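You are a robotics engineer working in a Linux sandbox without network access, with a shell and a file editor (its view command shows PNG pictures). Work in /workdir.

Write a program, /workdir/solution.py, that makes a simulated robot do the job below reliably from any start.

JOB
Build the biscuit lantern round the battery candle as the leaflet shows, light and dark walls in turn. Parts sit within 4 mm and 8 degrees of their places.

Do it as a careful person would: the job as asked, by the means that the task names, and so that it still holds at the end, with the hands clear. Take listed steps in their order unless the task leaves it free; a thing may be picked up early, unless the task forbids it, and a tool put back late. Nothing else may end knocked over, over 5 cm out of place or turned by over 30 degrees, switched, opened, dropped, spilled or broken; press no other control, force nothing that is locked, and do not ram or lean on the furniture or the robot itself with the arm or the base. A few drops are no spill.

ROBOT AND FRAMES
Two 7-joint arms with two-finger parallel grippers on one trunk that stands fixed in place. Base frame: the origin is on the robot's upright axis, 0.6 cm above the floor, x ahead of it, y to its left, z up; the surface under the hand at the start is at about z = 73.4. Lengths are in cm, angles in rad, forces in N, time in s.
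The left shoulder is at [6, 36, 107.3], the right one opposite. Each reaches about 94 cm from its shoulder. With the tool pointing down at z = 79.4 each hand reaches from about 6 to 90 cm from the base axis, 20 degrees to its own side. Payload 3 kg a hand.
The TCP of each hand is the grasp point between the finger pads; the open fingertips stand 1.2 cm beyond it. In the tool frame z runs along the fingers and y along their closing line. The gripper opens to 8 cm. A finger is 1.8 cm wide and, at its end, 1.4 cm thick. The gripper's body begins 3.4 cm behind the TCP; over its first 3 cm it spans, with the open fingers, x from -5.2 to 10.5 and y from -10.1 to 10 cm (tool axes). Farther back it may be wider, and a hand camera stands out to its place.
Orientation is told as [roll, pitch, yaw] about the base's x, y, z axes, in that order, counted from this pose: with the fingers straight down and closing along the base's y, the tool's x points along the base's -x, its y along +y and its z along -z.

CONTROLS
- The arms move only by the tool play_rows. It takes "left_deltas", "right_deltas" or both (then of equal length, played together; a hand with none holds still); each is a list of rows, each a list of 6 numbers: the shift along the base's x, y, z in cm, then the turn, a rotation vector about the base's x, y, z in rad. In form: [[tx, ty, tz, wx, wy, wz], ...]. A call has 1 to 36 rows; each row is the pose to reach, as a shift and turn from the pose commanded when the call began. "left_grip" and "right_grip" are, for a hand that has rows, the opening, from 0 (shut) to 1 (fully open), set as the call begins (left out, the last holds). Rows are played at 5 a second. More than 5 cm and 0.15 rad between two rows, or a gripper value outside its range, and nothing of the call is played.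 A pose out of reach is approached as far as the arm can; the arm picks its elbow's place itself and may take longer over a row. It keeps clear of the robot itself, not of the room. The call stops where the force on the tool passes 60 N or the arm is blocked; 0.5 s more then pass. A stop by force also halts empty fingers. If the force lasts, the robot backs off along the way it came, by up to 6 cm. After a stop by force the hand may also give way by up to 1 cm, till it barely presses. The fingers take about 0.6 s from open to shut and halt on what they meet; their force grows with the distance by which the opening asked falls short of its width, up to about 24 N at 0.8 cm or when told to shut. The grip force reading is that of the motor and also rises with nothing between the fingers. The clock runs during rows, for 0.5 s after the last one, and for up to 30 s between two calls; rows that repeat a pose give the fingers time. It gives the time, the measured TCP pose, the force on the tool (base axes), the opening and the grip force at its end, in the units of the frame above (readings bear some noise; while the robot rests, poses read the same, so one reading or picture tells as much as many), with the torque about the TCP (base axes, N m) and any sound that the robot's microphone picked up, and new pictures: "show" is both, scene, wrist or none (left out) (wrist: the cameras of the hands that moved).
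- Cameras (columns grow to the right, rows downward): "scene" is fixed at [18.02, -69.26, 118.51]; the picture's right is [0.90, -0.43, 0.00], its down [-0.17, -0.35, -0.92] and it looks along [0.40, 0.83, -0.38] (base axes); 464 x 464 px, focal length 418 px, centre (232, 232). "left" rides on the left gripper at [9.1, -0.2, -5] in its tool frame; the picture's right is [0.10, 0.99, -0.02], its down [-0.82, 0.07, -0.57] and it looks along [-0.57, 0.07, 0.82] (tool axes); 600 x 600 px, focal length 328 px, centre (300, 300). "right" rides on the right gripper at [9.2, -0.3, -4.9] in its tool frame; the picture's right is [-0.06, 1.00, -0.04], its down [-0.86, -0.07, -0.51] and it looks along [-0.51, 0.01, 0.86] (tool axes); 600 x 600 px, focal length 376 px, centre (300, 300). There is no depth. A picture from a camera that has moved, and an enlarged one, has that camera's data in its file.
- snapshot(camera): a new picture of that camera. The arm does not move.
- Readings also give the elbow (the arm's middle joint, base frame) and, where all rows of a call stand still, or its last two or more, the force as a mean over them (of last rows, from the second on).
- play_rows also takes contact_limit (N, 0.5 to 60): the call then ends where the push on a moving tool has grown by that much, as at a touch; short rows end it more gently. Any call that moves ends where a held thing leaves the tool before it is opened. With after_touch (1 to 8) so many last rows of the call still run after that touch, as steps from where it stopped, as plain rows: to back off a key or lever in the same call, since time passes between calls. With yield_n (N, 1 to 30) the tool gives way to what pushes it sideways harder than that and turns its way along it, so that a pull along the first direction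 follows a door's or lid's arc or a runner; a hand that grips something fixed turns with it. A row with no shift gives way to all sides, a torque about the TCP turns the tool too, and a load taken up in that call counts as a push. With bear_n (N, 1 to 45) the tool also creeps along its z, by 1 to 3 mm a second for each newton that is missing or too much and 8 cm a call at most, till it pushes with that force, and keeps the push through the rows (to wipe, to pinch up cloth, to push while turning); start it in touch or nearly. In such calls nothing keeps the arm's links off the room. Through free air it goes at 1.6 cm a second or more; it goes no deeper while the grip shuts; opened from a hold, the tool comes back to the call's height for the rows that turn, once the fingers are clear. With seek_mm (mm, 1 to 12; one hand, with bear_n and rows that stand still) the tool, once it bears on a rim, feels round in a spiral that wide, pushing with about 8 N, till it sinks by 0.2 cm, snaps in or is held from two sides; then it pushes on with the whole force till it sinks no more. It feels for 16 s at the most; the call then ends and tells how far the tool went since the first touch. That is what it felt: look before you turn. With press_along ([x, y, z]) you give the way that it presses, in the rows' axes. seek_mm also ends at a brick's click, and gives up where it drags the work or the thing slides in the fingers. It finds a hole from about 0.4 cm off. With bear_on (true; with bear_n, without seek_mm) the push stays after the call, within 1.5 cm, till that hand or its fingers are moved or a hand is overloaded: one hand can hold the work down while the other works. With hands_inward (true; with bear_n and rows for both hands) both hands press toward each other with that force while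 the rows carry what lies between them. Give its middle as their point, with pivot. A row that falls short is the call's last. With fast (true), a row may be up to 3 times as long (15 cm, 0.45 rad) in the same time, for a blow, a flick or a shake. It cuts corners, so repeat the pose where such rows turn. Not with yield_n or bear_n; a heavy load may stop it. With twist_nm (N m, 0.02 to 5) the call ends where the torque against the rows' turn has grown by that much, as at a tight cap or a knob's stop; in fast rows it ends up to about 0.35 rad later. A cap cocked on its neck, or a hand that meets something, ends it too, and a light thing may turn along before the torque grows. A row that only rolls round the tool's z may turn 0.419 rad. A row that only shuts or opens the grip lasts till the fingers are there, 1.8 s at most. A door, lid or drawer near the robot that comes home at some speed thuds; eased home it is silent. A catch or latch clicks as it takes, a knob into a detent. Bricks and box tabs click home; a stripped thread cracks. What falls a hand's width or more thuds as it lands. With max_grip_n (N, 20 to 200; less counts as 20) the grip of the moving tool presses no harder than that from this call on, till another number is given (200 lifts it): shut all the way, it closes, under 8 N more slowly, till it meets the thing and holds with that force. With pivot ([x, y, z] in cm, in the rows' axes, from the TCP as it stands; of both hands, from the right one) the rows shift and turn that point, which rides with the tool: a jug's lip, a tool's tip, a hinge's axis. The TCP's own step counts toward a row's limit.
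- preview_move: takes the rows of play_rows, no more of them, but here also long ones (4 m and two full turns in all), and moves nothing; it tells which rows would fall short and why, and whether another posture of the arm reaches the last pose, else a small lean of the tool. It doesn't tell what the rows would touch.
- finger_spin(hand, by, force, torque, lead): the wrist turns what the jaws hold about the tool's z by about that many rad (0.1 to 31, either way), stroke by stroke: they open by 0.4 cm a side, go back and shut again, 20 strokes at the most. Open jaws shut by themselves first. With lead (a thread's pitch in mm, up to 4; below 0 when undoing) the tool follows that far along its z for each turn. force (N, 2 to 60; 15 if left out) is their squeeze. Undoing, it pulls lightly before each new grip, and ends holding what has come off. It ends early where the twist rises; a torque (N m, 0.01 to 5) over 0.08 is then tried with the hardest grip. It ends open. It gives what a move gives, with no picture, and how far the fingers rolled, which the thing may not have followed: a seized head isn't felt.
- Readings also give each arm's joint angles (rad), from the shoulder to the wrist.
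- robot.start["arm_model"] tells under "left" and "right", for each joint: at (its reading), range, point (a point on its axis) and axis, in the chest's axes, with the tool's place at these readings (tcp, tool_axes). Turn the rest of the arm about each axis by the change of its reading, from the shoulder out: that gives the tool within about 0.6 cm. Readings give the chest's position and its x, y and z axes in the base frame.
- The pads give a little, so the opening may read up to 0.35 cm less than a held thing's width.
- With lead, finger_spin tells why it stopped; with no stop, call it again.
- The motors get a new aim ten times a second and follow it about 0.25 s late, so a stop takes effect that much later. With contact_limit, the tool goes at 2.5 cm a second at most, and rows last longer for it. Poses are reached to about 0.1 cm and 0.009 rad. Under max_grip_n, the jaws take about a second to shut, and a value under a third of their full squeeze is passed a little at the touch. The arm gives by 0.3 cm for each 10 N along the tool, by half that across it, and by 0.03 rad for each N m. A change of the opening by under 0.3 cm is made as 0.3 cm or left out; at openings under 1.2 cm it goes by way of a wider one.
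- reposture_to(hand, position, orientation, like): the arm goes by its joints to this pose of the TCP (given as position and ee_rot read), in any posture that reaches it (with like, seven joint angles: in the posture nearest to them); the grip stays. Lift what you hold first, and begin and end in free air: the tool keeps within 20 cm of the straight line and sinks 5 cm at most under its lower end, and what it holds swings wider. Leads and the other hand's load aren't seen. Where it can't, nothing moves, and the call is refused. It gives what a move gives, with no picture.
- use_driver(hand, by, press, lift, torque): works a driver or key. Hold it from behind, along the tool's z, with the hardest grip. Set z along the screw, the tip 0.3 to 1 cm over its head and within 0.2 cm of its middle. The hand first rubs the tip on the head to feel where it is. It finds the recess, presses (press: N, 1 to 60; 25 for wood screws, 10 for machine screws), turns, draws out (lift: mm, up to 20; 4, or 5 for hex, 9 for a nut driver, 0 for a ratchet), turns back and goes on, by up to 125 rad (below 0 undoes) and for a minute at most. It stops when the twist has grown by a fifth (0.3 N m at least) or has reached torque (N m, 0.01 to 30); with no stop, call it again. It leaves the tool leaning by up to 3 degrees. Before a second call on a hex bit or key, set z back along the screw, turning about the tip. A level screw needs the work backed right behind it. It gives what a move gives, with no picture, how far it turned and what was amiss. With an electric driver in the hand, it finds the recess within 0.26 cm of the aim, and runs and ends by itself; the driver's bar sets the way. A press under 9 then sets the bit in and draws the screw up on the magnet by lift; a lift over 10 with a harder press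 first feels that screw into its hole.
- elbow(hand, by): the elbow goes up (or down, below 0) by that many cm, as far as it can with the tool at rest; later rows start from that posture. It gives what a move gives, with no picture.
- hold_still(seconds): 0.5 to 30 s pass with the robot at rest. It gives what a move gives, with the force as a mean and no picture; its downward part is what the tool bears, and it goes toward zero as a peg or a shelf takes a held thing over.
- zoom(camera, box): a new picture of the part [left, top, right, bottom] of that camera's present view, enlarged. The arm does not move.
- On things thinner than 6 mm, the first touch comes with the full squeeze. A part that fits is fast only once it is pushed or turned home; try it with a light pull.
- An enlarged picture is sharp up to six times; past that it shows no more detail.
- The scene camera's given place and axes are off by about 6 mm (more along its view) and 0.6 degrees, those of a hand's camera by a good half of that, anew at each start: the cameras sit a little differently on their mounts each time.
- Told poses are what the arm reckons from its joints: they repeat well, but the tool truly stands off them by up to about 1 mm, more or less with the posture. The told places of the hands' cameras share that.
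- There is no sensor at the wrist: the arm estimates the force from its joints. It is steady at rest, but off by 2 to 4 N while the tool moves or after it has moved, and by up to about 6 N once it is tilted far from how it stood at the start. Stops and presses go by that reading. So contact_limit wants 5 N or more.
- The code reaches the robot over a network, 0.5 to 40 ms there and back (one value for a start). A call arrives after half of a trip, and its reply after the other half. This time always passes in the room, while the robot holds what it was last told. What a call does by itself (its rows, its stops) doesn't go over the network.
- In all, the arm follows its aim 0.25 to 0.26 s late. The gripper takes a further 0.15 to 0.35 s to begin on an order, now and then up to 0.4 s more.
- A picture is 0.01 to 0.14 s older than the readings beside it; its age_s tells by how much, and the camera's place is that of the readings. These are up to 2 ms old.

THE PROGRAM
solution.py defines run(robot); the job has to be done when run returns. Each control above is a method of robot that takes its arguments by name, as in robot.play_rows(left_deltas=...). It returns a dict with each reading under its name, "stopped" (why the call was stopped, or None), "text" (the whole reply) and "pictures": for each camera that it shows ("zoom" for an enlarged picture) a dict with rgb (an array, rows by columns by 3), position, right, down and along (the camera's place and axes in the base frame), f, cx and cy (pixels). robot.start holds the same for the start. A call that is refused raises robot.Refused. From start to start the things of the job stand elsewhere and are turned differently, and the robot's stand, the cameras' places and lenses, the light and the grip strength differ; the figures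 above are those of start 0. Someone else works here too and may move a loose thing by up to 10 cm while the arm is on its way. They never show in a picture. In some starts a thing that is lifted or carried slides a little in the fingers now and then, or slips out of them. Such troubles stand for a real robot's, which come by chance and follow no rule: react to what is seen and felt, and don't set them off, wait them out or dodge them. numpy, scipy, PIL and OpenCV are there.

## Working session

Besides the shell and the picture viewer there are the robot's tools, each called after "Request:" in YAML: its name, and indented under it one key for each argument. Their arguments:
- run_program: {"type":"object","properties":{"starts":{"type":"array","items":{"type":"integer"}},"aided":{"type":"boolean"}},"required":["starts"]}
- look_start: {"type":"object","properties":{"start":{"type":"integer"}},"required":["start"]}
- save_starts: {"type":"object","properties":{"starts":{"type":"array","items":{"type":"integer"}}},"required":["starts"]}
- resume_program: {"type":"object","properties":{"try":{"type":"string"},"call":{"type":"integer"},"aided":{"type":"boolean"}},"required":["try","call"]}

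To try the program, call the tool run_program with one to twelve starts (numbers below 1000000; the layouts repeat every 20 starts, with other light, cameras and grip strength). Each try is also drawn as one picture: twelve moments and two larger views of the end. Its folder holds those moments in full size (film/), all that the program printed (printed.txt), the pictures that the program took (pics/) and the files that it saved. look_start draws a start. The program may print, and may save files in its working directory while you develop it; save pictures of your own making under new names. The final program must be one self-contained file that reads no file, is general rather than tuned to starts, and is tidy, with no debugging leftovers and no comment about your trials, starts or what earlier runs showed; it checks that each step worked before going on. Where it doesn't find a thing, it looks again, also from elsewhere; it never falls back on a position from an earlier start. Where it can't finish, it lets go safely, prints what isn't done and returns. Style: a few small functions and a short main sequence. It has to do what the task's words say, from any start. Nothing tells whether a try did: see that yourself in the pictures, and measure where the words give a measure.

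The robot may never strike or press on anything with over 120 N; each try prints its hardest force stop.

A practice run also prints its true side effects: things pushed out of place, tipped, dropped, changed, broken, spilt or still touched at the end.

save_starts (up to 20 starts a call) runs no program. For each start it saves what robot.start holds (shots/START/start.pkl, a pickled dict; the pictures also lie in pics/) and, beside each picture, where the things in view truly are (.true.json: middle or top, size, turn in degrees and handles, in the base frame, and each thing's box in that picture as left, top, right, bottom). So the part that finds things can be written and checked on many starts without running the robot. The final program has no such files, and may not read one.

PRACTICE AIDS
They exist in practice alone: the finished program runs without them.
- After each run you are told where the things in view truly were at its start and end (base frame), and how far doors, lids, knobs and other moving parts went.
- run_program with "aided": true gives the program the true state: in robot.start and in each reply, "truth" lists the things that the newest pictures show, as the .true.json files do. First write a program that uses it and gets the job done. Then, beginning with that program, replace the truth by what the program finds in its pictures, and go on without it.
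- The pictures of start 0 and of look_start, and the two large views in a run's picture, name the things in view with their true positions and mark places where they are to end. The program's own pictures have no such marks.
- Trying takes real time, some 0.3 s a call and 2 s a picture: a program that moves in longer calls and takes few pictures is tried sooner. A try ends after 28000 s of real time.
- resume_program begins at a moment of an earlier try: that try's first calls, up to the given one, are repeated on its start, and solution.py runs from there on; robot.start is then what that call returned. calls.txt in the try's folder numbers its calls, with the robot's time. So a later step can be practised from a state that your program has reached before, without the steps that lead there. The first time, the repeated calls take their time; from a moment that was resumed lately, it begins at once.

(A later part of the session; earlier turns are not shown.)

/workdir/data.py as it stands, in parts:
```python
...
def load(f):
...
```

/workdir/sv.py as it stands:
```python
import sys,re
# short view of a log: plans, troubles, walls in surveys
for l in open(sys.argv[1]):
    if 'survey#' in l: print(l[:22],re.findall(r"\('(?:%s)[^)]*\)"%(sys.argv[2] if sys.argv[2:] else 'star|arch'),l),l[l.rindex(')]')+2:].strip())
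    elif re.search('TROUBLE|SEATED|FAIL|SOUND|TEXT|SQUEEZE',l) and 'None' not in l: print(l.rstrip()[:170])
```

```bash
cd /workdir && cat src/c_vision.py src/d_find.py show.py t9.py t11.py data.py
```

```text
# ---------------------------------------------------------------- seeing

class View:
    """One picture with its camera's pose and white, and the triangles of the hands that screen it."""

    def __init__(self, picture, pose, white, screens):
        self.rgb = np.asarray(picture["rgb"], np.float32)
        self.pose, self.f = pose, picture["f"]
        self.centre = np.array([picture["cx"], picture["cy"]]) - 0.5
        self.white, self.screens = white, screens

    def project(self, points):
        local = (points - self.pose[:3, 3]) @ self.pose[:3, :3]
        return local[..., :2] / np.maximum(local[..., 2:], 0.1) * self.f + self.centre

    def shows(self, pixels):
        return ((pixels > 2) & (pixels < len(self.rgb) - 3)).all(axis=-1)

    def colours(self, pixels):
        """Colours at these pixels, as shares of white."""
        grid = pixels.reshape(len(pixels), -1, 2).astype(np.float32)
        found = cv2.remap(self.rgb, grid, None, cv2.INTER_LINEAR, borderMode=cv2.BORDER_REPLICATE)
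        return found.reshape(pixels.shape[:-1] + (3,)) / self.white.astype(np.float32)


def edge_profiles(view, shape, pose, step, span, screens):
    """Contrast across each visible model edge, in steps (cm), and how a small motion of the part shifts that edge."""
    point, along, outward = shape.outline(pose, view.pose[:3, 3], view.screens + list(screens))
    keep = np.flatnonzero(view.shows(view.project(moved(pose, point))))
    if len(keep) < 8:
        return np.zeros((0, 2 * span + 1)), np.zeros((0, 6))
    keep = keep[::1 + len(keep) // 500]
    point, along = moved(pose, point[keep]), along[keep] @ pose[:3, :3].T
    pixel = view.project(point)
    scale = view.f / np.mean((point - view.pose[:3, 3]) @ view.pose[:3, 2])
    tangent = unit(view.project(point + 0.01 * along) - pixel)
    normal = tangent[:, ::-1] * [1, -1]
    motions = [X, Y, Z] + [np.cross(axis, point - pose[:3, 3]) for axis in (X, Y, Z)]
    shifts = [np.sum((view.project(point + 1e-3 * m) - pixel) * normal, axis=1) / scale / 1e-3 for m in motions]

    def strip(offset):
        across = (np.arange(-span, span + 1) * step * scale + offset)[:, None, None] * normal[:, None, None]
        beside = np.linspace(-1, 1, 4)[:, None] * np.clip(0.08 * scale, 1, 4) * tangent[:, None, None]
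        return view.colours(pixel[:, None, None] + across + beside).mean(axis=2)

    half = max(0.7 * step * scale, 1.2)
    change = np.sqrt(strip(half)) - np.sqrt(strip(-half))
    return norm(2 * change - 1.4 * change.mean(axis=2, keepdims=True), axis=2), np.array(shifts).T


def nudged(pose, twist):
    """The pose shifted, and turned about its own origin, in base axes."""
    return frame(pose[:3, 3] + twist[:3], twist[3:]) @ frame(-pose[:3, 3]) @ pose


def best_twist(support, shifts, start, spread):
    """Random search for the motion that puts most edges on their support; unit is the allowed give."""
    rng = np.random.default_rng(0)
    rows, span = np.arange(len(support)), support.shape[1] // 2
    best, cover = start, np.eye(6) * spread ** 2
    for count in 3000, 700, 700, 700:
        trials = np.vstack([best, rng.multivariate_normal(best, cover, count)])
        index = np.clip(np.rint((trials - start) @ shifts.T), -span, span).astype(int) + span
        score = support[rows, index].mean(axis=1) - 0.002 * np.sum(trials ** 2, axis=1)
        elite = trials[np.argsort(-score)[:25]]
        best, cover = elite[0], np.cov(elite.T) * 0.7
    return best


def fit(shape, pose, views, give, screens=(), steps=(0.1, 0.05, 0.025, 0.012, 0.012)):
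    """Pose that lays the model's edges on those in the pictures, and the share of edges that are met.

    give: six twists (columns, or their diagonal) by which the pose may well be off."""
    give, x, quality = np.diag(give) if np.ndim(give) == 1 else give, np.zeros(6), 0.0
    for stage, step in enumerate(steps):
        span = 24 if stage == 0 else 12
        found = [edge_profiles(view, shape, nudged(pose, give @ x), step, span, screens) for view in views]
        contrast, shifts = np.vstack([f[0] for f in found]), np.vstack([f[1] for f in found]) @ give / step
        if len(contrast) == 0:
            return pose, 0.0
        support = contrast ** 2 / (contrast ** 2 + 0.05 ** 2)
        if step > 0.02:
            spread = min(1.0, span / 3 / np.sqrt(np.mean(np.sum(shifts ** 2, axis=1))))
            x = best_twist(ndimage.gaussian_filter1d(support, 0.8, axis=1), shifts, x, spread)
            continue
        offsets, rows = np.arange(-span, span + 1), np.arange(len(contrast))
        contrast = ndimage.gaussian_filter1d(contrast, 1, axis=1)
        peaks = (contrast == ndimage.maximum_filter1d(contrast, 3, axis=1)) * (abs(offsets) < span) * support
        index = np.argmax(peaks * np.exp(-(offsets / 7) ** 2), axis=1)
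        wanted = offsets[index] + shifts @ x
        for _ in range(8):
            weight = peaks[rows, index] / (1 + ((wanted - shifts @ x) / 2.5) ** 2)
            x = np.linalg.solve(shifts.T * weight @ shifts + 40 * np.eye(6), shifts.T * weight @ wanted)
        quality = np.mean(peaks[rows, index] * (abs(wanted - shifts @ x) < 7))
    return nudged(pose, give @ x), quality


def alike(kind, colours, upness=1.0):
    """How near these colours are to that of the kind, on faces that look up by so much."""
    tone = np.log(colours + 0.02) @ [[0, 1, 0], [1, -1, 1], [0, 0, -1]] + 0.75 * (1 - upness) * X
    misses = (tone - TONES[kind]) / [0.55, 0.12, 0.14 + 0.12 * abs(TONES[kind][2])]
    return np.exp(-0.5 * np.sum(misses ** 2, axis=-1)).astype(np.float32)


def likeness(kind, shape, pose, views):
    """Share of the part's faces that show in its colour."""
    skin = shape.skin[shape.skin[:, 6] == 0]
    skin = skin[::1 + len(skin) // 300]
    points, normals = moved(pose, skin[:, :3]), skin[:, 3:6] @ pose[:3, :3].T
    met, seen = 0, 1e-9
    for view in views:
        sight, pixels = view.pose[:3, 3] - points, view.project(points)
        area = np.maximum(np.sum(normals * sight, axis=1), 0) / norm(sight, axis=1) ** 3 * view.shows(pixels)
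        met, seen = met + area @ alike(kind, view.colours(pixels), normals[:, 2:]), seen + area.sum()
    return met / seen


class Survey:
    """Pictures laid over each other on level sheets above the board; things are sharp on the sheet at their height."""
    CELL = np.array([0.2, 0.2, 0.4])

    def __init__(self, views, board):
        self.views, self.board = views, board
        self.grid = np.mgrid[-140:115, -200:200, 0:1].T[0].swapaxes(0, 1) * self.CELL
        self.sheet, self.stain = functools.cache(self.sheet), functools.cache(self.stain)

    def sheet(self, level):
        """Mean colours, and mean strength of edges in each of eight directions."""
        points = moved(self.board, self.grid + level * self.CELL * Z)
        colours, field, cover = 0, 0, 1e-12
        for view in self.views:
            pixels = view.project(points)
            flat = np.sqrt(view.colours(pixels))
            vivid = 2 * flat - 1.4 * flat.mean(axis=2, keepdims=True)
            slope = (cv2.Sobel(vivid, -1, 0, 1) + 1j * cv2.Sobel(vivid, -1, 1, 0)) / 4
            weight = view.shows(pixels) / np.sum((points - view.pose[:3, 3]) ** 2, axis=2) ** 2
            field = field - weight * np.sum(slope ** 2, axis=2) / (np.sum(abs(slope) ** 2, axis=2) + 0.07 ** 2)
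            colours, cover = colours + weight[..., None] * flat, cover + weight
        edges = [(field / cover * np.exp(-1j * angle)).real.astype(np.float32) for angle in circle(8)]
        return (colours / cover[..., None]) ** 2, edges

    def stain(self, level, kind):
        return alike(kind, self.sheet(level)[0])

    def match(self, kind, shape, rest):
        """How well the part's top outline and colour are met at each cell, with the part posed as rest."""
        point, along, _ = shape.outline(rest, 500 * Z)
        along = along @ rest[:3, :3].T
        edges = np.c_[moved(rest, point) / self.CELL, np.arctan2(along[:, 1], along[:, 0]) * 8 / np.pi]
        faces = moved(rest, shape.skin[shape.skin[:, 3:6] @ rest[2, :3] > 0.4, :3]) / self.CELL
        edges, faces = (np.rint(np.random.default_rng(0).permutation(a)[:n]).astype(int) for a, n in ((edges, 60), (faces, 20)))
        outline = sum(np.roll(self.sheet(level)[1][way % 8], (-i, -j), (0, 1)) for i, j, level, way in edges)
        colour = sum(np.roll(self.stain(level, kind), (-i, -j), (0, 1)) for i, j, level in faces)
        return outline / len(edges) * np.sqrt(colour / len(faces))

    def peaks(self, kind, shape, rests, count):
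        """The best poses, one for a place, from among the rests at each cell."""
        scores = np.array([self.match(kind, shape, rest) for rest in rests])
        best = scores.max(axis=0)
        order = np.argsort(-(best * (best == ndimage.maximum_filter(best, 7))).ravel())[:count]
        return [(best[i, j], self.board @ frame(self.grid[i, j]) @ rests[scores[:, i, j].argmax()])
                for i, j in zip(*np.unravel_index(order, best.shape))]


def rests(kind, shape, table, fallen):
    """Ways in which a part stands or leans on the board's edge, or else lies, with its middle over the origin."""
    if kind == "base":
        ways = [(0, circle(12) / 6, [0])]
    elif kind == "roof":
        ways = [(0.2, circle(24), [table, 0])] if fallen else [(0, circle(12) / 6, [0])]
    elif kind in FLAT:
        ways = [(np.pi / 2, circle(36), [table, 0, 0.8, 1.5])] if fallen else [(0, circle(24) / 2, [0])]
    elif fallen:
        ways = [(tilt, circle(12), [table, 0, 1.6]) for tilt in (0.3, 0.7, np.pi / 2, 1.9, 2.4)]
        ways += [(tilt, [0], np.arange(table, 3.5, 0.4)) for tilt in (0, np.pi)]
    else:
        ways = [(0, [0], [table, 0]), (0.3, circle(4), [table]), (0.6, circle(4), [table])]
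    turned = [(spun(heading) @ spun(tilt, X) @ frame(-shape.middle), ground)
              for tilt, headings, grounds in ways for heading in headings for ground in grounds]
    return [raised(pose, ground - moved(pose, shape.corners)[:, 2].min()) for pose, ground in turned]
from data import *
def openrun(run,start):
    d=pickle.load(open(f'runs/{int(run):03d}_start{start}/log.pkl','rb'))
    d['SH']={k:Shape(*[g*d['s'] for g in v]) for k,v in SOLIDS.items()}
    def view(i):
        v=d['V'][i];return View(dict(v,rgb=cv2.imdecode(v['jpg'],1)[...,::-1]),v['pose'],v['white'],v['screens'])
    d['view']=view;return d
def overlay(v,sh,T,screens,size=480):
    P=moved(T,sh.outline(T,v.pose[:3,3],v.screens+screens)[0]);u=v.project(moved(T,sh.corners))
    c=np.clip((u.min(0)+u.max(0))/2,0,600);h=min(np.ptp(u,axis=0).max()*.7+15,300);k=size/2/h
    im=cv2.warpAffine((v.rgb[...,::-1]/255)**.75*255,np.array([[k,0,size/2-k*c[0]],[0,k,size/2-k*c[1]]]),(size,size)).astype(np.uint8)
    for p in (v.project(P)-c)*k+size/2:
        if abs(p).max()<3000: cv2.circle(im,tuple((p*16).astype(int).tolist()),8,(0,255,0),-1,cv2.LINE_AA,4)
    return im
if __name__=='__main__':
    ims=[];lab=[]
    for a in sys.argv[1:]:
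        if ':' in a: d=openrun(*a.split(':'));nm=a;continue
        r=d['R'][int(a)]
        for i in r['views']:
            v=d['view'](i)
            if r['kind']=='survey': ims.append(draw(v,[(d['SH'][k],T) for k,T in r['others'][2:]]))
            else: ims.append(overlay(v,d['SH'][r['kind']],r['after'],[moved(T,d['SH'][k].triangles) for k,T in r['others']]))
            lab.append(f"{nm} #{a} {r['kind']} {r.get('q',0):.2f}")
    mont(ims,'v/a.jpg',min(4,len(ims)),400,lab)
from data import *
def fake(d):
    b=Bench.__new__(Bench);b.board,b.scale,b.shapes=d['B'],d['s'],d['SH']
    b.holders,b.base=(Thing(k,b.shapes[k],b.board) for k in('holders','base'));b.built=[b.base];b.loose=[]
    class R: start=pickle.load(open('shots/0/start.pkl','rb'))
    b.arms=[Arm(R,'left'),Arm(R,'right')];b.arms[0].other,b.arms[1].other=b.arms[::-1]
    return b
if __name__=='__main__':
  for f in sets():
    if sys.argv[1:] and f[-11:-8] not in sys.argv: continue
    d=prep(f);V=[l['view'] for l in d['log'] if l['tag']=='survey'];t0=time.time()
    b=fake(d);b.detect(V)
    print(d['name'],b.missing(),' '.join(f"{p.kind[:4]} {min(norm(p.middle-t['centre']) for t in d['parts'] if t['kind']==p.kind):.2f}" for p in b.loose),round(time.time()-t0))
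    pickle.dump(dict(B=d['B'],s=d['s'],loose=[(p.kind,p.pose) for p in b.loose]),open(f'v/det{d["name"]}.pkl','wb'))
from t9 import *
def go(b,part,site,out,depth=0):
    r=plan(b,part,site)
    if r is None:
        aside=Site(b.holders,Relief(b,b.without()).free_spots())
        first=blocker(b,part,site) or (part if site.depth else None)
        if first is None or depth>3: out.append('IMPOSSIBLE '+part.kind);return None
        out.append(f'ASIDE({first.kind} for {part.kind})');return None if go(b,first,aside,out,depth+1) is None else False
    c,arm,tool,seat=r;hold=inv(tool)@part.pose;end=site.bearer.pose@seat@inv(hold)
    arm.aim=raised(tool,10);o=outlook(b,arm,part,raised(end,site.depth),hold)
    ln=lambda T:int(round(np.degrees(np.arccos(min(1,-T[2,2])))))
    out.append(f"{part.kind[:2]}:{arm.side[0]}{ln(tool)}/{ln(end)}"+('E' if 'wall' in part.kind and width_of(part,tool)>2 else '')+('!W' if norm(o-arm.other.home)<1 else ''))
    part.pose=site.bearer.pose@seat;return True
for f in sorted(glob.glob('v/det*.pkl')):
    if sys.argv[1:] and f[-7:-4] not in sys.argv: continue
    d=pickle.load(open(f,'rb'));d['SH']={k:Shape(*[g*d['s'] for g in v]) for k,v in SOLIDS.items()}
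    b=fake(d);b.loose=[Thing(k,b.shapes[k],T) for k,T in d['loose']];out=[];t0=time.time()
    for kind in STEPS:
        for _ in range(5):
            P=[p for p in b.loose if p.kind==kind]
            if not P: break
            p=min(P,key=lambda p:norm(p.middle-b.base.middle));r=go(b,p,site_for(b,kind),out)
            if r is None: p.pose=site_for(b,kind).bearer.pose@site_for(b,kind).seats[0]
            if r is not False: b.loose.remove(p);b.built.append(p);break
    print(f[-7:-4],*out,round(time.time()-t0),flush=True)
import glob,pickle,sys,time
exec(''.join(open(f).read() for f in sorted(glob.glob('src/*.py'))))
from mont import mont
np.set_printoptions(precision=2,suppress=True,linewidth=170)
NAMES={'battery candle':'candle','star wall':'star wall','arch wall':'arch wall','lantern roof':'roof','large ring biscuit':'large ring','small ring biscuit':'small ring','meringue dome':'dome','crescent topper':'crescent'}
def sets(): return sorted(glob.glob('runs/00[68]_start1??/log.pkl'),key=lambda f:f[-11:])
def load(f):
    d=pickle.load(open(f,'rb'));d['name']=f[-11:-8]
    for l in d['log']: l['view']=View(l,l['tool']@d['mount'][l['side']],np.full(3,180.),[])
    T=[]
    for t in d['truth']:
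        if t['name'] in NAMES and not any(norm(np.array(t['centre'])-u['centre'])<1 for u in T):
            t['kind']=NAMES[t['name']];t['pose']=frame(np.array(t['centre'])-t['size'][2]/2*Z,np.radians(t['yaw'])*Z);T.append(t)
    d['parts']=T
    return d
def draw(v,items,z=1,col=(0,255,0)):
    im=cv2.resize(v.rgb[...,::-1].astype(np.uint8),None,fx=z,fy=z,interpolation=cv2.INTER_CUBIC)
    for sh,T in items:
        P,_,_=sh.outline(T,v.pose[:3,3])
        for u in (v.project(moved(T,P))+.5)*z-.5:
            if abs(u).max()<3000: cv2.circle(im,tuple((u*16).astype(int).tolist()),12,col,-1,cv2.LINE_AA,4)
    return im
def prep(f):
    d=load(f);s=d['s'];B=d['B']
    d['SH']={k:Shape(*[g*s for g in v],spacing=1 if k=='board' else .25) for k,v in SOLIDS.items()}
    pts=moved(B,np.vstack([moved(frame(turn=a*Z),[[5.45*s,y,RAIL*s] for y in (-2,-1,0,1,2)]) for a in circle(6)]))
    for side in('left','right'):
      for tag in ('cal','survey'):
        w=np.percentile(np.vstack([l['view'].colours(l['view'].project(pts))*180 for l in d['log'] if l['tag']==tag and l['side']==side]),75,axis=0)
        for l in d['log']:
            if l['side']==side and (l['tag'] in('survey','first'))==(tag=='survey'):l['view'].white=w
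    return d
```

```bash
cd /workdir && for s in 204 206 208; do echo == $s; grep -n -B6 -A6 "left the tool" runs/016_start$s/log.txt | cut -c1-230 | head -50; done; ls runs/016_start204
```

```text
== 204
199- 596.6 c429    fit#92 roof q0.83 col0.52 n1 [-0.01 0.01 0.01 | 0.0 -0.1 0.1] 
200- 599.4 c430   play right {'contact_limit': 12} miss [-0.06 0.00 0.03 | -0.0 0.0 0.1] gap 2.25 0.0 F [ 0.1 -0.2 -0.4] 
201- 605.8 c436   feel 1.27 0.8
202- 612.2 c442   feel 1.26 3.5
203- 618.8 c448   feel 1.25 4.1
204- 618.8 c448 PINCH 1.29 1.25 4.4 True 19s
205: 619.3 c449   play right {} miss [-0.05 -0.01 2.05 | -0.1 -0.0 0.1] gap 1.25 4.0 F [-0.1  0.8 -1.5] stopped in row 1 (right hand): the held thing left the tool; the commanded pose is now the measured one
206: 619.3 c449   TEXT ['stopped in row 1 (right hand): the held thing left the tool; the commanded pose is now the measured one'] [ 71.91 -20.4   79.3   -0.     0.     0.     0.54] [0.452, 0.794, -0.246, 1.663, 0.264, 0.719, -0.4
207: 619.3 c449 TROUBLE the right arm stopped: stopped in row 1 (right hand): the held thing left the tool; the commanded pose is now the measured one
208- 623.9 c453   feel 1.25 4.4
209- 627.1 c455   play right {'contact_limit': 8} miss [0.01 0.02 0.02 | -0.0 -0.2 0.1] gap 1.25 4.0 F [0.1 1.  0.7] 
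210- 651.1 c471 REPOSTURE right [0.592, -0.754, -0.721, 2.587, -0.499, 1.21, 0.209] [-0.211, -0.559, -0.005, 2.611, -0.007, 1.091, -0.215] None
211- 661.2 c479 survey#93 [('dome', 50.3, 11.8, 75.6, 1), ('roof', 64.2, -19.0, 77.6, 0), ('large', 49.9, -30.3, 74.0, 1), ('small', 46.9, -17.0, 75.1, 1), ('cresc', 50.6, -20.3, 77.4, 1)]  []
212- 661.2 c479 plan roof cost -0.17 right [ 64.22 -18.97  78.83  -0.     0.     0.     0.43] [65.33  0.16 88.06 -0.   -0.    0.    0.44] 0.3s
213- 677.9 c485    fit#94 roof q0.84 col0.67 n1 [0.01 -0.00 -0.05 | 0.0 -0.0 0.0] 
--
216- 687.6 c489    fit#96 roof q0.81 col0.56 n1 [0.02 0.00 -0.01 | 0.1 0.0 0.1] 
217- 690.4 c490   play right {'contact_limit': 12} miss [-0.07 -0.02 -0.03 | -0.1 0.1 0.1] gap 2.25 0.0 F [-0.1  0.2 -1. ] 
218- 696.8 c496   feel 1.27 0.6
219- 703.2 c502   feel 1.26 3.7
220- 709.8 c508   feel 1.25 3.8
221- 709.8 c508 PINCH 1.29 1.25 3.9 True 19s
222: 710.3 c509   play right {} miss [-0.09 -0.03 2.01 | 0.0 0.1 -0.1] gap 1.25 4.0 F [-0.3  1.4 -1.4] stopped in row 1 (right hand): the held thing left the tool; the commanded pose is now the measured one
223: 710.3 c509   TEXT ['stopped in row 1 (right hand): the held thing left the tool; the commanded pose is now the measured one'] [ 64.32 -18.96  79.27  -0.     0.     0.     0.43] [0.267, 0.613, 0.017, 1.981, -0.017, 0.55, -0.13
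224: 710.3 c509 TROUBLE the right arm stopped: stopped in row 1 (right hand): the held thing left the tool; the commanded pose is now the measured one
225- 714.9 c513   feel 1.25 4.4
226- 717.7 c515   play right {'contact_limit': 8} miss [0.00 0.01 0.06 | -0.0 0.1 0.1] gap 1.25 3.4 F [-1.  -0.6 -1. ] 
227- 750.5 c538 survey#97 [('dome', 50.3, 11.8, 75.5, 0), ('roof', 64.2, -19.0, 77.7, 0), ('large', 49.9, -30.3, 74.1, 0), ('small', 46.9, -17.0, 75.2, 0), ('cresc', 50.6, -20.3, 77.5, 1)]  []
228- 750.5 c538 plan roof cost -0.16 right [ 64.24 -18.97  78.88  -0.     0.     0.     0.43] [65.33  0.16 88.06 -0.   -0.    0.    0.44] 0.4s
229- 768.1 c544    fit#98 roof q0.86 col0.66 n1 [0.01 0.01 -0.04 | -0.1 -0.1 -0.0] 
230- 768.1 c544 plan roof cost -0.16 right [ 64.25 -18.96  78.84  -0.     0.     0.     0.43] [65.33  0.16 88.06 -0.   -0.    0.    0.44] 0.4s
== 206
205- 665.0 c515    fit#80 roof q0.87 col0.65 n1 [0.00 -0.00 0.00 | 0.0 0.0 -0.1] 
206- 667.8 c516   play right {'contact_limit': 12} miss [-0.03 -0.00 -0.01 | -0.1 0.1 0.1] gap 2.39 0.1 F [ 1.8 -2.4  0.7] 
207- 674.3 c522   feel 1.3 0.5
208- 680.6 c528   feel 1.3 1.9
209- 687.1 c534   feel 1.27 1.6
210- 687.1 c534 PINCH 1.33 1.27 1.9 True 19s
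211: 687.7 c535   play right {} miss [-0.06 0.01 2.08 | -0.1 0.1 0.1] gap 1.27 2.7 F [ 3.1 -1.7 -0.4] stopped in row 1 (right hand): the held thing left the tool; the commanded pose is now the measured one
212: 687.7 c535   TEXT ['stopped in row 1 (right hand): the held thing left the tool; the commanded pose is now the measured one'] [ 77.51 -29.27  80.66  -0.     0.     0.     1.47] [0.344, 0.895, -0.316, 1.45, 0.326, 0.85, -1.553
213: 687.7 c535 TROUBLE the right arm stopped: stopped in row 1 (right hand): the held thing left the tool; the commanded pose is now the measured one
214- 693.0 c539   feel 1.27 2.0
215- 701.8 c541   play right {'contact_limit': 8} miss [-0.00 0.03 -0.00 | -0.1 0.2 -0.2] gap 1.27 2.3 F [ 1.1 -0.8 -0.7] 
216- 725.9 c557 REPOSTURE right [0.653, -0.794, -0.766, 2.585, -0.557, 1.236, 0.257] [-0.209, -0.559, -0.007, 2.611, -0.009, 1.089, -0.213] None
217- 736.1 c565 survey#81 [('roof', 60.9, -18.3, 79.0, 0), ('large', 84.5, -14.7, 76.5, 1), ('small', 50.7, -25.0, 76.2, 26), ('dome', 72.6, -17.4, 76.9, 1), ('cresc', 54.3, -29.2, 78.8, 0)]  []
218- 736.1 c565 plan roof cost -0.15 right [ 60.88 -18.28  80.24   0.    -0.     0.     0.29] [69.36 -2.98 89.7   0.   -0.    0.    0.82] 0.3s
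219- 753.6 c571    fit#82 roof q0.89 col0.83 n1 [-0.03 0.01 -0.00 | -0.1 0.0 0.1] 
== 208
169- 576.1 c378    fit#80 roof q0.79 col0.56 n1 [-0.02 -0.01 0.03 | -0.2 -0.0 -0.1] 
170- 576.1 c378    fit#81 roof q0.84 col0.66 n1 [0.01 0.01 -0.01 | -0.0 -0.0 0.0] 
171- 578.9 c379   play left {'contact_limit': 12} miss [-0.04 0.02 0.02 | 0.2 0.1 0.1] gap 2.36 0.0 F [-0.5  0.3  0.1] 
172- 585.4 c385   feel 1.33 2.2
173- 592.1 c391   feel 1.32 4.0
174- 592.1 c391 PINCH 1.36 1.32 4.2 True 13s
175: 592.9 c392   play left {} miss [0.37 0.04 2.15 | 0.2 0.2 0.1] gap 1.32 3.8 F [-0.5  0.5 -1.4] stopped in row 1 (left hand): the held thing left the tool; the commanded pose is now the measured one
176: 592.9 c392   TEXT ['stopped in row 1 (left hand): the held thing left the tool; the commanded pose is now the measured one'] [76.27 -2.96 80.13 -0.06 -0.16  0.   -0.33] [0.34, 1.129, 0.279, 1.058, -0.37, 0.829, 0.346]
177: 592.9 c392 TROUBLE the left arm stopped: stopped in row 1 (left hand): the held thing left the tool; the commanded pose is now the measured one
178- 596.0 c395   feel 1.32 4.0
179- 601.9 c397   play left {'contact_limit': 8} miss [-0.00 -0.04 0.01 | -0.0 0.2 0.0] gap 1.32 3.4 F [-1.   0.3 -2.5] 
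180- 637.6 c421 survey#82 [('small', 64.0, -9.5, 76.0, 0), ('roof', 62.4, 3.5, 78.6, 0), ('dome', 59.3, 39.3, 76.6, 3), ('large', 55.7, 29.5, 76.1, 0), ('cresc', 60.4, -7.4, 78.4, 0)]  []
181- 637.6 c421 plan roof cost -0.01 left [62.4   3.52 79.89 -0.    0.    0.   -0.24] [74.07 15.91 89.49  0.   -0.    0.   -0.24] 0.4s
182- 656.5 c427    fit#83 roof q0.83 col0.79 n1 [-0.02 0.02 -0.01 | 0.0 0.0 -0.1] 
183- 656.5 c427 plan roof cost -0.01 left [62.38  3.54 79.88 -0.    0.    0.   -0.24] [74.07 15.91 89.49  0.   -0.    0.   -0.24] 0.4s
calls.txt
film
film.png
log.pkl
log.txt
pics
printed.txt
solution.py
```

```bash
cd /workdir && for s in 205 209 215 217; do echo == $s; python3 sv.py runs/016_start$s/log.txt 'dome|large|cresc' | grep -v "SEATED" | cut -c1-260 | head -40; done
```

```text
== 205
  86.4 c52 survey#0 [( ["('dome', 50.8, 26.3, 75.7, 0)", "('large', 55.6, -29.3, 74.9, 22)"] MISSING ['crescent']
 618.4 c424    fit#90 large ring q0.07 col0.49 n1 [-0.05 -0.06 -0.01 | 0.0 -0.0 -0.0] FAIL
 618.4 c424 TROUBLE the large ring has moved
 651.5 c446 survey#91  ["('dome', 50.8, 26.3, 75.6, 0)", "('large', 61.5, -34.0, 73.9, 0)", "('cresc', 49.3, -25.9, 77.4, 0)"] []
 672.1 c453   TEXT ['stops so far: 1, the hardest at 60 N', 'stopped in row 7 (right hand): the force on the tool passed its limit at 60 N (the readings are from after th
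 672.1 c453 TROUBLE the right arm stopped: stopped in row 7 (right hand): the force on the tool passed its limit at 60 N (the readings are from after the stop); the comma
 704.5 c476 survey#93  ["('dome', 50.8, 26.3, 75.7, 1)", "('large', 61.4, -34.0, 74.0, 1)"] MISSING ['crescent']
 725.7 c483   TEXT ['heard: crack', 'stops so far: 1, the hardest at 60 N'] [ 61.62 -34.03  78.1   -0.02   0.01   0.    -0.65] [0.204, 0.548, -0.152, 2.161, 0.131, 0.454,
 725.7 c483 TROUBLE the right arm stopped: it fell short
 730.0 c485   TEXT ['stops so far: 1, the hardest at 60 N'] [ 61.43 -34.02  84.82   0.    -0.01   0.    -0.65] [0.201, 0.379, -0.159, 2.211, 0.117, 0.55, 0.6]
 730.0 c485 TROUBLE the right arm stopped: it fell short
== 209
  87.3 c52 survey#0 [( ["('large', 49.7, 10.3, 76.2, 1)", "('cresc', 47.5, -22.3, 78.6, 0)"] MISSING ['dome']
 735.2 c527 survey#111 ["('cresc', 47.5, -22.3, 78.6, 0)"] MISSING ['dome']
 735.2 c527 TROUBLE no dome was found
 766.2 c547 survey#112 ["('cresc', 47.6, -22.3, 78.6, 0)", "('dome', 80.5, 1.0, 76.2, 38)"] []
 795.6 c558   TEXT ['the left forearm leant on something, up to 67 N', 'hardest press of base, trunk or arm so far: 67 N', 'stops so far: 1', 'stopped in row 8 (left hand
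 795.6 c558 TROUBLE the left arm stopped: stopped in row 8 (left hand): the arm was blocked (forearm on something outside); the commanded pose is now the measured one
 831.0 c581 survey#116 ["('cresc', 47.6, -22.2, 78.6, 0)", "('dome', 80.5, 1.0, 76.2, 41)"] []
 861.2 c592   TEXT ['the left forearm leant on something, up to 60 N', 'hardest press of base, trunk or arm so far: 67 N', 'stops so far: 2', 'stopped in row 8 (left hand
 861.2 c592 TROUBLE the left arm stopped: stopped in row 8 (left hand): the arm was blocked (forearm on something outside); the commanded pose is now the measured one
 897.0 c615 survey#120 ["('cresc', 47.6, -22.3, 78.6, 0)", "('dome', 80.5, 1.0, 76.2, 43)"] []
 926.1 c626   TEXT ['the left forearm leant on something, up to 70 N', 'hardest press of base, trunk or arm so far: 69 N', 'stops so far: 3', 'stopped in row 9 (left hand
 926.1 c626 TROUBLE the left arm stopped: stopped in row 9 (left hand): the arm was blocked (forearm on something outside); the commanded pose is now the measured one
 959.2 c648 survey#124 ["('cresc', 47.5, -22.3, 78.6, 0)", "('dome', 80.5, 1.0, 76.2, 39)"] []
 990.3 c659   TEXT ['the left forearm leant on something, up to 67 N', 'hardest press of base, trunk or arm so far: 69 N', 'stops so far: 4', 'stopped in row 9 (left hand
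 990.3 c659 TROUBLE the left arm stopped: stopped in row 9 (left hand): the arm was blocked (forearm on something outside); the commanded pose is now the measured one
1025.0 c682 survey#128 ["('cresc', 47.6, -22.3, 78.6, 0)", "('dome', 80.5, 1.0, 76.2, 37)"] []
1054.8 c693   TEXT ['the left forearm leant on something, up to 68 N', 'hardest press of base, trunk or arm so far: 69 N', 'stops so far: 5', 'stopped in row 9 (left hand
1054.8 c693 TROUBLE the left arm stopped: stopped in row 9 (left hand): the arm was blocked (forearm on something outside); the commanded pose is now the measured one
1056.4 c694   TEXT ['the left forearm leant on something, up to 15 N', 'hardest press of base, trunk or arm so far: 69 N', 'stops so far: 5'] [81.13  0.58 81.29 -0.04 -0.
1056.4 c694 TROUBLE the left arm stopped: it fell short
== 215
  90.2 c52 survey#0 [( ["('large', 54.4, 2.7, 75.2, 1)", "('cresc', 53.1, -30.2, 77.6, 0)", "('dome', 47.7, -20.6, 75.0, 24)"] []
 585.0 c408    fit#87 roof q0.09 col0.24 n1 [-0.04 -0.03 -0.01 | -0.1 -0.1 0.7] FAIL
 585.0 c408 TROUBLE the roof has moved
 623.7 c431 survey#88  ["('large', 54.4, 2.7, 75.2, 0)", "('dome', 47.6, -20.7, 75.1, 24)", "('cresc', 53.1, -30.2, 77.6, 0)"] []
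1273.8 c986 TROUBLE the grip on the crescent failed
1307.0 c1009 survey#13 ["('cresc', 53.8, -34.7, 74.0, 87)"] []
1329.4 c1016   TEXT [] [ 55.16 -36.72  77.97   0.67   0.35  -0.    -1.07] [0.155, 0.667, -0.372, 1.997, 0.841, 1.255, 0.284]
1329.4 c1016 TROUBLE the right arm stopped: it fell short
1333.7 c1018   TEXT [] [ 54.72 -36.21  85.27   0.71   0.37  -0.    -1.06] [0.157, 0.508, -0.393, 2.037, 0.771, 1.368, 0.361]
1333.7 c1018 TROUBLE the right arm stopped: it fell short
== 217
  86.0 c52 survey#0 [( ["('dome', 71.8, 7.2, 77.2, 0)", "('large', 87.1, -12.7, 76.8, 1)", "('cresc', 60.5, -29.2, 79.2, 0)"] []
 350.8 c229 TROUBLE the grip on the star wall failed
 387.3 c252 survey#38  ["('dome', 71.8, 7.2, 77.3, 0)", "('cresc', 60.6, -29.1, 79.2, 0)", "('large', 87.1, -12.7, 76.7, 0)"] []
 417.2 c263 TROUBLE the star wall cannot be gripped where it is
 444.8 c283 survey#41  ["('large', 87.1, -12.7, 76.8, 0)", "('dome', 71.8, 7.2, 77.2, 1)", "('cresc', 60.5, -29.2, 79.2, 0)"] []
 896.6 c595   TEXT ['stopped in row 1 (right hand): the held thing left the tool; the commanded pose is now the measured one'] [ 82.74 -22.51  81.1    0.    -0.     0.   
 896.6 c595 TROUBLE the right arm stopped: stopped in row 1 (right hand): the held thing left the tool; the commanded pose is now the measured one
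 941.8 c624 survey#105 ["('large', 87.1, -12.7, 76.8, 0)", "('dome', 71.8, 7.2, 77.2, 0)", "('cresc', 60.6, -29.2, 79.2, 0)"] []
 987.6 c652   TEXT ['stopped in row 1 (right hand): the held thing left the tool; the commanded pose is now the measured one'] [ 62.89 -17.02  81.08  -0.01  -0.     0.   
 987.6 c652 TROUBLE the right arm stopped: stopped in row 1 (right hand): the held thing left the tool; the commanded pose is now the measured one
1036.4 c683 survey#109 ["('dome', 71.8, 7.2, 77.3, 0)", "('large', 87.1, -12.7, 76.7, 0)", "('cresc', 60.6, -29.2, 79.2, 0)"] []
1082.3 c711   TEXT ['stopped in row 1 (right hand): the held thing left the tool; the commanded pose is now the measured one'] [ 62.97 -16.86  80.95  -0.    -0.     0.   
1082.3 c711 TROUBLE the right arm stopped: stopped in row 1 (right hand): the held thing left the tool; the commanded pose is now the measured one
1125.5 c740 survey#113 ["('dome', 71.8, 7.2, 77.1, 1)", "('large', 87.1, -12.7, 76.8, 0)", "('cresc', 60.5, -29.2, 79.2, 0)"] []
1164.3 c762   TEXT ['stopped in row 1 (right hand): the held thing left the tool; the commanded pose is now the measured one'] [ 62.93 -16.9   80.92   0.     0.    -0.   
1164.3 c762 TROUBLE the right arm stopped: stopped in row 1 (right hand): the held thing left the tool; the commanded pose is now the measured one
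1211.1 c792 survey#117 ["('large', 87.1, -12.7, 76.7, 0)", "('dome', 71.8, 7.2, 77.2, 1)", "('cresc', 60.6, -29.2, 79.2, 0)"] []
1250.5 c814   TEXT ['stopped in row 1 (right hand): the held thing left the tool; the commanded pose is now the measured one'] [ 62.92 -16.94  81.06  -0.     0.     0.   
1250.5 c814 TROUBLE the right arm stopped: stopped in row 1 (right hand): the held thing left the tool; the commanded pose is now the measured one
1297.5 c844 survey#121 ["('dome', 71.9, 7.2, 77.2, 0)", "('large', 87.1, -12.7, 76.7, 0)", "('cresc', 60.5, -29.2, 79.2, 0)"] []
1342.5 c872   TEXT ['stopped in row 1 (right hand): the held thing left the tool; the commanded pose is now the measured one'] [ 62.99 -16.93  80.85   0.     0.    -0.   
1342.5 c872 TROUBLE the right arm stopped: stopped in row 1 (right hand): the held thing left the tool; the commanded pose is now the measured one
1388.4 c901 survey#125 ["('large', 87.0, -12.8, 76.8, 0)", "('dome', 71.8, 7.1, 77.2, 0)", "('cresc', 60.5, -29.2, 79.2, 0)"] []
1428.3 c923   TEXT ['stopped in row 1 (right hand): the held thing left the tool; the commanded pose is now the measured one'] [ 62.96 -16.91  81.06  -0.     0.01   0.   
1428.3 c923 TROUBLE the right arm stopped: stopped in row 1 (right hand): the held thing left the tool; the commanded pose is now the measured one
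1473.4 c953 survey#129 ["('large', 87.1, -12.7, 76.7, 1)", "('dome', 71.9, 7.2, 77.2, 0)", "('cresc', 60.5, -29.2, 79.2, 0)"] []
1518.7 c981   TEXT ['stopped in row 1 (right hand): the held thing left the tool; the commanded pose is now the measured one'] [ 62.97 -16.75  81.14   0.     0.    -0.   
1518.7 c981 TROUBLE the right arm stopped: stopped in row 1 (right hand): the held thing left the tool; the commanded pose is now the measured one
```

```bash
cd /workdir && grep -h "PINCH" runs/016_start*/log.txt runs/015*/log.txt | awk '{print $4,$5,$6,$7,$8}' | sort -n | awk '{printf "%s | ", $0} END {print ""}' | fold -w 220; tail -40 runs/016_start215/log.txt | cut -c1-330
```

```text
0.55 0.55 1.3 True 11s | 0.55 0.55 1.7 True 11s | 0.55 0.55 1.7 True 12s | 0.55 0.55 1.8 True 22s | 0.55 0.55 2.7 True 36s | 0.55 0.55 2.8 True 9s | 0.55 0.55 3.3 True 33s | 0.56 0.56 0.7 True 40s | 0.56 0.56 1.1 True 9s
 | 0.56 0.56 1.2 True 22s | 0.56 0.56 1.3 True 12s | 0.56 0.56 1.4 True 14s | 0.56 0.56 1.6 True 12s | 0.56 0.56 1.7 True 20s | 0.56 0.56 1.7 True 24s | 0.56 0.56 2.0 True 23s | 0.56 0.56 2.5 True 42s | 0.56 0.56 2.6 Tru
e 33s | 0.57 0.56 0.9 True 67s | 0.57 0.56 1.1 True 39s | 0.57 0.56 1.1 True 77s | 0.57 0.56 1.2 True 50s | 0.57 0.56 1.3 True 9s | 0.57 0.56 1.6 True 13s | 0.57 0.56 1.6 True 14s | 0.57 0.57 1.1 True 41s | 0.57 0.57 1.2
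 True 20s | 0.57 0.57 1.5 True 13s | 0.57 0.57 1.6 True 21s | 0.57 0.57 2.0 True 9s | 0.58 0.57 1.6 True 19s | 0.58 0.57 1.8 True 16s | 0.58 0.57 2.2 True 16s | 0.58 0.57 2.4 True 9s | 0.58 0.58 1.3 True 27s | 0.58 0.58 
1.5 True 9s | 0.59 0.57 1.2 True 10s | 0.59 0.57 1.2 True 19s | 0.59 0.57 1.2 True 20s | 0.59 0.57 1.3 True 21s | 0.59 0.57 1.5 True 19s | 0.59 0.57 1.6 True 13s | 0.59 0.57 1.8 True 10s | 0.59 0.57 2.0 True 7s | 0.59 0.
57 2.4 True 37s | 0.59 0.57 3.1 True 30s | 0.59 0.59 1.3 True 15s | 0.59 0.59 1.5 True 29s | 0.59 0.59 2.3 True 8s | 0.60 0.55 19.2 True 51s | 0.60 0.58 2.1 True 15s | 0.60 0.58 2.5 True 15s | 0.60 0.58 2.6 True 8s | 0.6
0 0.58 3.0 True 11s | 0.60 0.58 3.2 True 19s | 0.60 0.58 3.2 True 7s | 0.60 0.58 3.7 True 11s | 0.60 0.58 3.8 True 33s | 0.60 0.58 4.3 True 19s | 0.60 0.58 4.4 True 18s | 0.60 0.59 1.1 True 13s | 0.60 0.59 1.2 True 11s |
 0.60 0.59 1.4 True 8s | 0.60 0.59 1.7 True 14s | 0.60 0.59 1.7 True 25s | 0.60 0.59 2.0 True 10s | 0.60 0.59 2.1 True 8s | 0.60 0.59 2.2 True 15s | 0.60 0.59 2.3 True 8s | 0.60 0.59 2.6 True 11s | 0.60 0.59 2.6 True 21s
 | 0.60 0.6 1.2 True 11s | 0.60 0.6 1.4 True 11s | 0.60 0.6 1.5 True 11s | 0.60 0.6 1.5 True 11s | 0.60 0.6 1.5 True 13s | 0.60 0.6 1.7 True 8s | 0.60 0.6 1.9 True 11s | 0.60 0.6 1.9 True 17s | 0.60 0.6 2.3 True 48s | 0.
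60 0.6 2.4 True 16s | 0.63 0.64 2.4 True 9s | 0.63 0.66 1.3 True 15s | 0.64 0.65 2.0 True 20s | 0.66 0.67 2.5 True 9s | 0.66 0.95 0.2 False 373s | 0.67 0.68 2.3 True 7s | 0.67 0.7 2.6 True 7s | 0.68 0.68 1.6 True 41s | 0
.68 0.69 1.9 True 38s | 1.29 1.25 3.9 True 19s | 1.29 1.25 4.4 True 19s | 1.29 1.26 3.2 True 12s | 1.30 1.29 2.2 True 13s | 1.32 1.3 2.7 True 13s | 1.33 1.27 1.9 True 13s | 1.33 1.27 1.9 True 19s | 1.34 1.29 3.0 True 19s
 | 1.36 1.32 4.2 True 13s | 1.36 1.33 3.2 True 13s | 1.37 1.34 2.4 True 20s | 1.39 1.34 3.0 True 13s | 1.39 1.34 4.2 True 19s | 1.39 1.36 2.6 True 20s | 1.39 1.36 2.8 True 14s | 1.39 1.36 2.9 True 20s | 1.39 1.36 3.0 Tru
e 13s | 1.39 1.36 3.0 True 14s | 1.39 1.36 3.2 True 20s | 1.39 1.36 3.3 True 20s | 1.39 1.36 3.5 True 20s | 1.40 1.36 2.5 True 13s | 1.40 1.37 1.6 True 13s | 3.27 3.18 3.5 True 20s | 3.29 3.17 2.1 True 20s | 3.33 3.3 3.6
 True 13s | 3.34 3.27 1.4 True 20s | 3.35 3.29 1.5 True 13s | 3.39 3.35 2.7 True 13s | 3.41 3.38 2.5 True 19s | 3.43 3.31 3.1 True 20s | 3.45 3.37 2.6 True 20s | 3.46 3.3 2.1 True 26s | 3.49 3.4 3.7 True 20s | 3.50 3.37 
2.4 True 26s | 3.51 3.31 3.9 True 26s | 3.52 3.43 2.2 True 20s | 3.53 3.44 2.4 True 20s | 3.53 3.46 2.6 True 19s | 3.56 3.54 3.1 True 13s | 3.57 3.48 4.7 True 19s | 3.58 3.54 2.3 True 14s | 3.59 3.51 2.1 True 20s | 3.59 
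3.57 2.8 True 13s | 3.88 3.81 3.2 True 13s | 3.90 3.8 2.6 True 26s | 3.95 3.91 2.7 True 13s | 3.98 3.88 2.6 True 26s | 4.07 4.0 3.0 True 13s | 4.11 4.07 2.2 True 20s | 4.16 4.14 2.7 True 13s | 4.17 4.06 3.8 True 19s | 4.
19 4.07 1.6 True 20s | 4.19 4.07 2.1 True 26s | 4.25 4.26 1.8 True 13s | 4.54 4.46 2.2 True 13s | 4.55 4.46 2.3 True 20s | 4.55 4.52 0.1 False 41s | 5.18 5.04 2.9 True 19s | 5.20 5.18 1.8 True 20s | 5.27 5.08 2.4 True 26
s | 5.31 5.27 2.1 True 19s | 5.43 5.18 3.5 True 33s | 5.48 5.37 2.4 True 20s | 5.54 5.37 3.3 True 26s | 5.56 5.3 3.0 True 26s | 5.58 5.45 1.4 True 20s | 5.58 5.47 2.3 True 26s | 5.59 5.42 1.6 True 19s | 
1151.8 c869   feel 1.65 0.0
1156.0 c873   feel 0.66 0.0
1162.6 c879   feel 1.41 0.0
1166.8 c883   feel 0.59 0.0
1171.9 c888   feel 1.61 0.1
1175.8 c892   feel 0.59 0.0
1180.7 c897   feel 1.69 0.0
1185.3 c901   feel 0.59 0.2
1190.4 c906   feel 1.61 0.1
1194.3 c910   feel 0.59 0.0
1199.4 c915   feel 1.69 0.1
1203.6 c919   feel 0.59 0.0
1208.8 c924   feel 1.69 0.0
1213.0 c928   feel 0.59 0.0
1218.5 c933   feel 1.61 0.1
1222.7 c937   feel 0.59 0.2
1227.7 c942   feel 1.69 0.0
1231.9 c946   feel 0.59 0.0
1237.2 c951   feel 1.61 0.0
1241.3 c955   feel 0.59 0.0
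1246.2 c960   feel 1.58 0.0
1250.2 c964   feel 0.59 0.2
1255.5 c969   feel 1.58 0.0
1259.8 c973   feel 0.57 0.0
1266.5 c979   feel 1.43 0.0
1270.5 c983   feel 0.66 0.0
1272.9 c985 PINCH 0.66 0.95 0.2 False 373s
1273.8 c986 TROUBLE the grip on the crescent failed
1297.2 c1001 REPOSTURE left [0.616, -0.768, -0.74, 2.585, -0.518, 1.22, 0.227] [-0.209, -0.56, -0.007, 2.613, -0.007, 1.087, -0.211] None
1307.0 c1009 survey#136 [('cresc', 53.8, -34.7, 74.0, 87)]  []
1307.0 c1009 plan crescent None 0.0s
1318.0 c1013    fit#137 crescent q0.80 col0.75 n1 [0.16 -0.02 0.21 | 3.2 0.8 -4.6] 
1318.0 c1013 plan crescent cost 6.51 right [ 54.76 -36.19  75.08   0.71   0.37  -0.    -1.07] [68.09 -3.21 93.14 -0.03 -0.79  0.   -0.04] 0.0s
1329.4 c1016   play right {} miss [0.19 0.11 -1.09 | 0.0 -2.7 0.3] gap 4.91 0.0 F [-0.7 -8.3 24. ] it fell short
1329.4 c1016   TEXT [] [ 55.16 -36.72  77.97   0.67   0.35  -0.    -1.07] [0.155, 0.667, -0.372, 1.997, 0.841, 1.255, 0.284]
1329.4 c1016 TROUBLE the right arm stopped: it fell short
1333.7 c1018   play right {} miss [-0.12 -0.16 1.09 | 0.1 2.8 -0.3] gap 4.91 0.0 F [ 0.6 -1.2 -1.2] it fell short
1333.7 c1018   TEXT [] [ 54.72 -36.21  85.27   0.71   0.37  -0.    -1.06] [0.157, 0.508, -0.393, 2.037, 0.771, 1.368, 0.361]
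1333.7 c1018 TROUBLE the right arm stopped: it fell short
1342.8 c1022 real 1482.2906756401062 cpu 60.144886164
```

```bash
cd /workdir && grep -n "feel" runs/016_start215/log.txt | tail -84 | head -14; cat > t20.py <<'E'
import pickle,glob,numpy as np
import matplotlib
E
python3 t20.py; cat > t20.py <<'E'
import pickle,glob,numpy as np,sys
rows=[]
for f in sorted(glob.glob('runs/01[5-9]*/log.pkl')):
    d=pickle.load(open(f,'rb'));J=d['J'];s=d['s']
    for i,(n,t,name,k,r) in enumerate(J):
        for side in('left','right'):
            g=k.get(side+'_grip')
            if g is not None and g*8<0.72 and i+3<len(J):
                G=lambda j:J[j][4][side+'_finger_gap'];F=lambda j:J[j][4][side+'_finger_force']
                w=(0.6 if g*8<0.6 else 0.7)*s
                if f[-11:-8]=='215' and w>0.62 and t>925: continue
                rows.append((f[-11:-8],round(w,3),round(g*8,3),G(i-5),G(i-4),G(i-3),G(i-2),G(i-1),G(i),G(i+3),round((F(i+2)+F(i+3))/2,1)))
pickle.dump(rows,open('v/thin.pkl','wb'))
print(len(rows))
for r in rows[:60]: print(r)
E
python3 t20.py
```

```text
228: 718.7 c493   feel 5.39 0.1
229: 725.3 c499   feel 5.37 1.4
230: 731.7 c505   feel 5.37 2.3
251: 779.8 c538   feel 4.09 0.0
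252: 786.2 c544   feel 4.07 1.6
253: 793.0 c550   feel 4.07 2.3
274: 839.9 c583   feel 3.37 0.0
275: 846.4 c589   feel 3.3 0.5
276: 852.8 c595   feel 3.3 2.1
277: 859.2 c601   feel 3.3 2.3
298: 907.5 c635   feel 1.63 0.1
299: 911.5 c639   feel 0.68 0.8
300: 920.6 c647   feel 1.43 0.1
301: 924.7 c651   feel 0.66 0.0Traceback (most recent call last):
  File "/workdir/t20.py", line 2, in <module>
    import matplotlib
ModuleNotFoundError: No module named 'matplotlib'
Traceback (most recent call last):
  File "/workdir/t20.py", line 4, in <module>
    d=pickle.load(open(f,'rb'));J=d['J'];s=d['s']
                                  ~^^^^^
KeyError: 'J'
```

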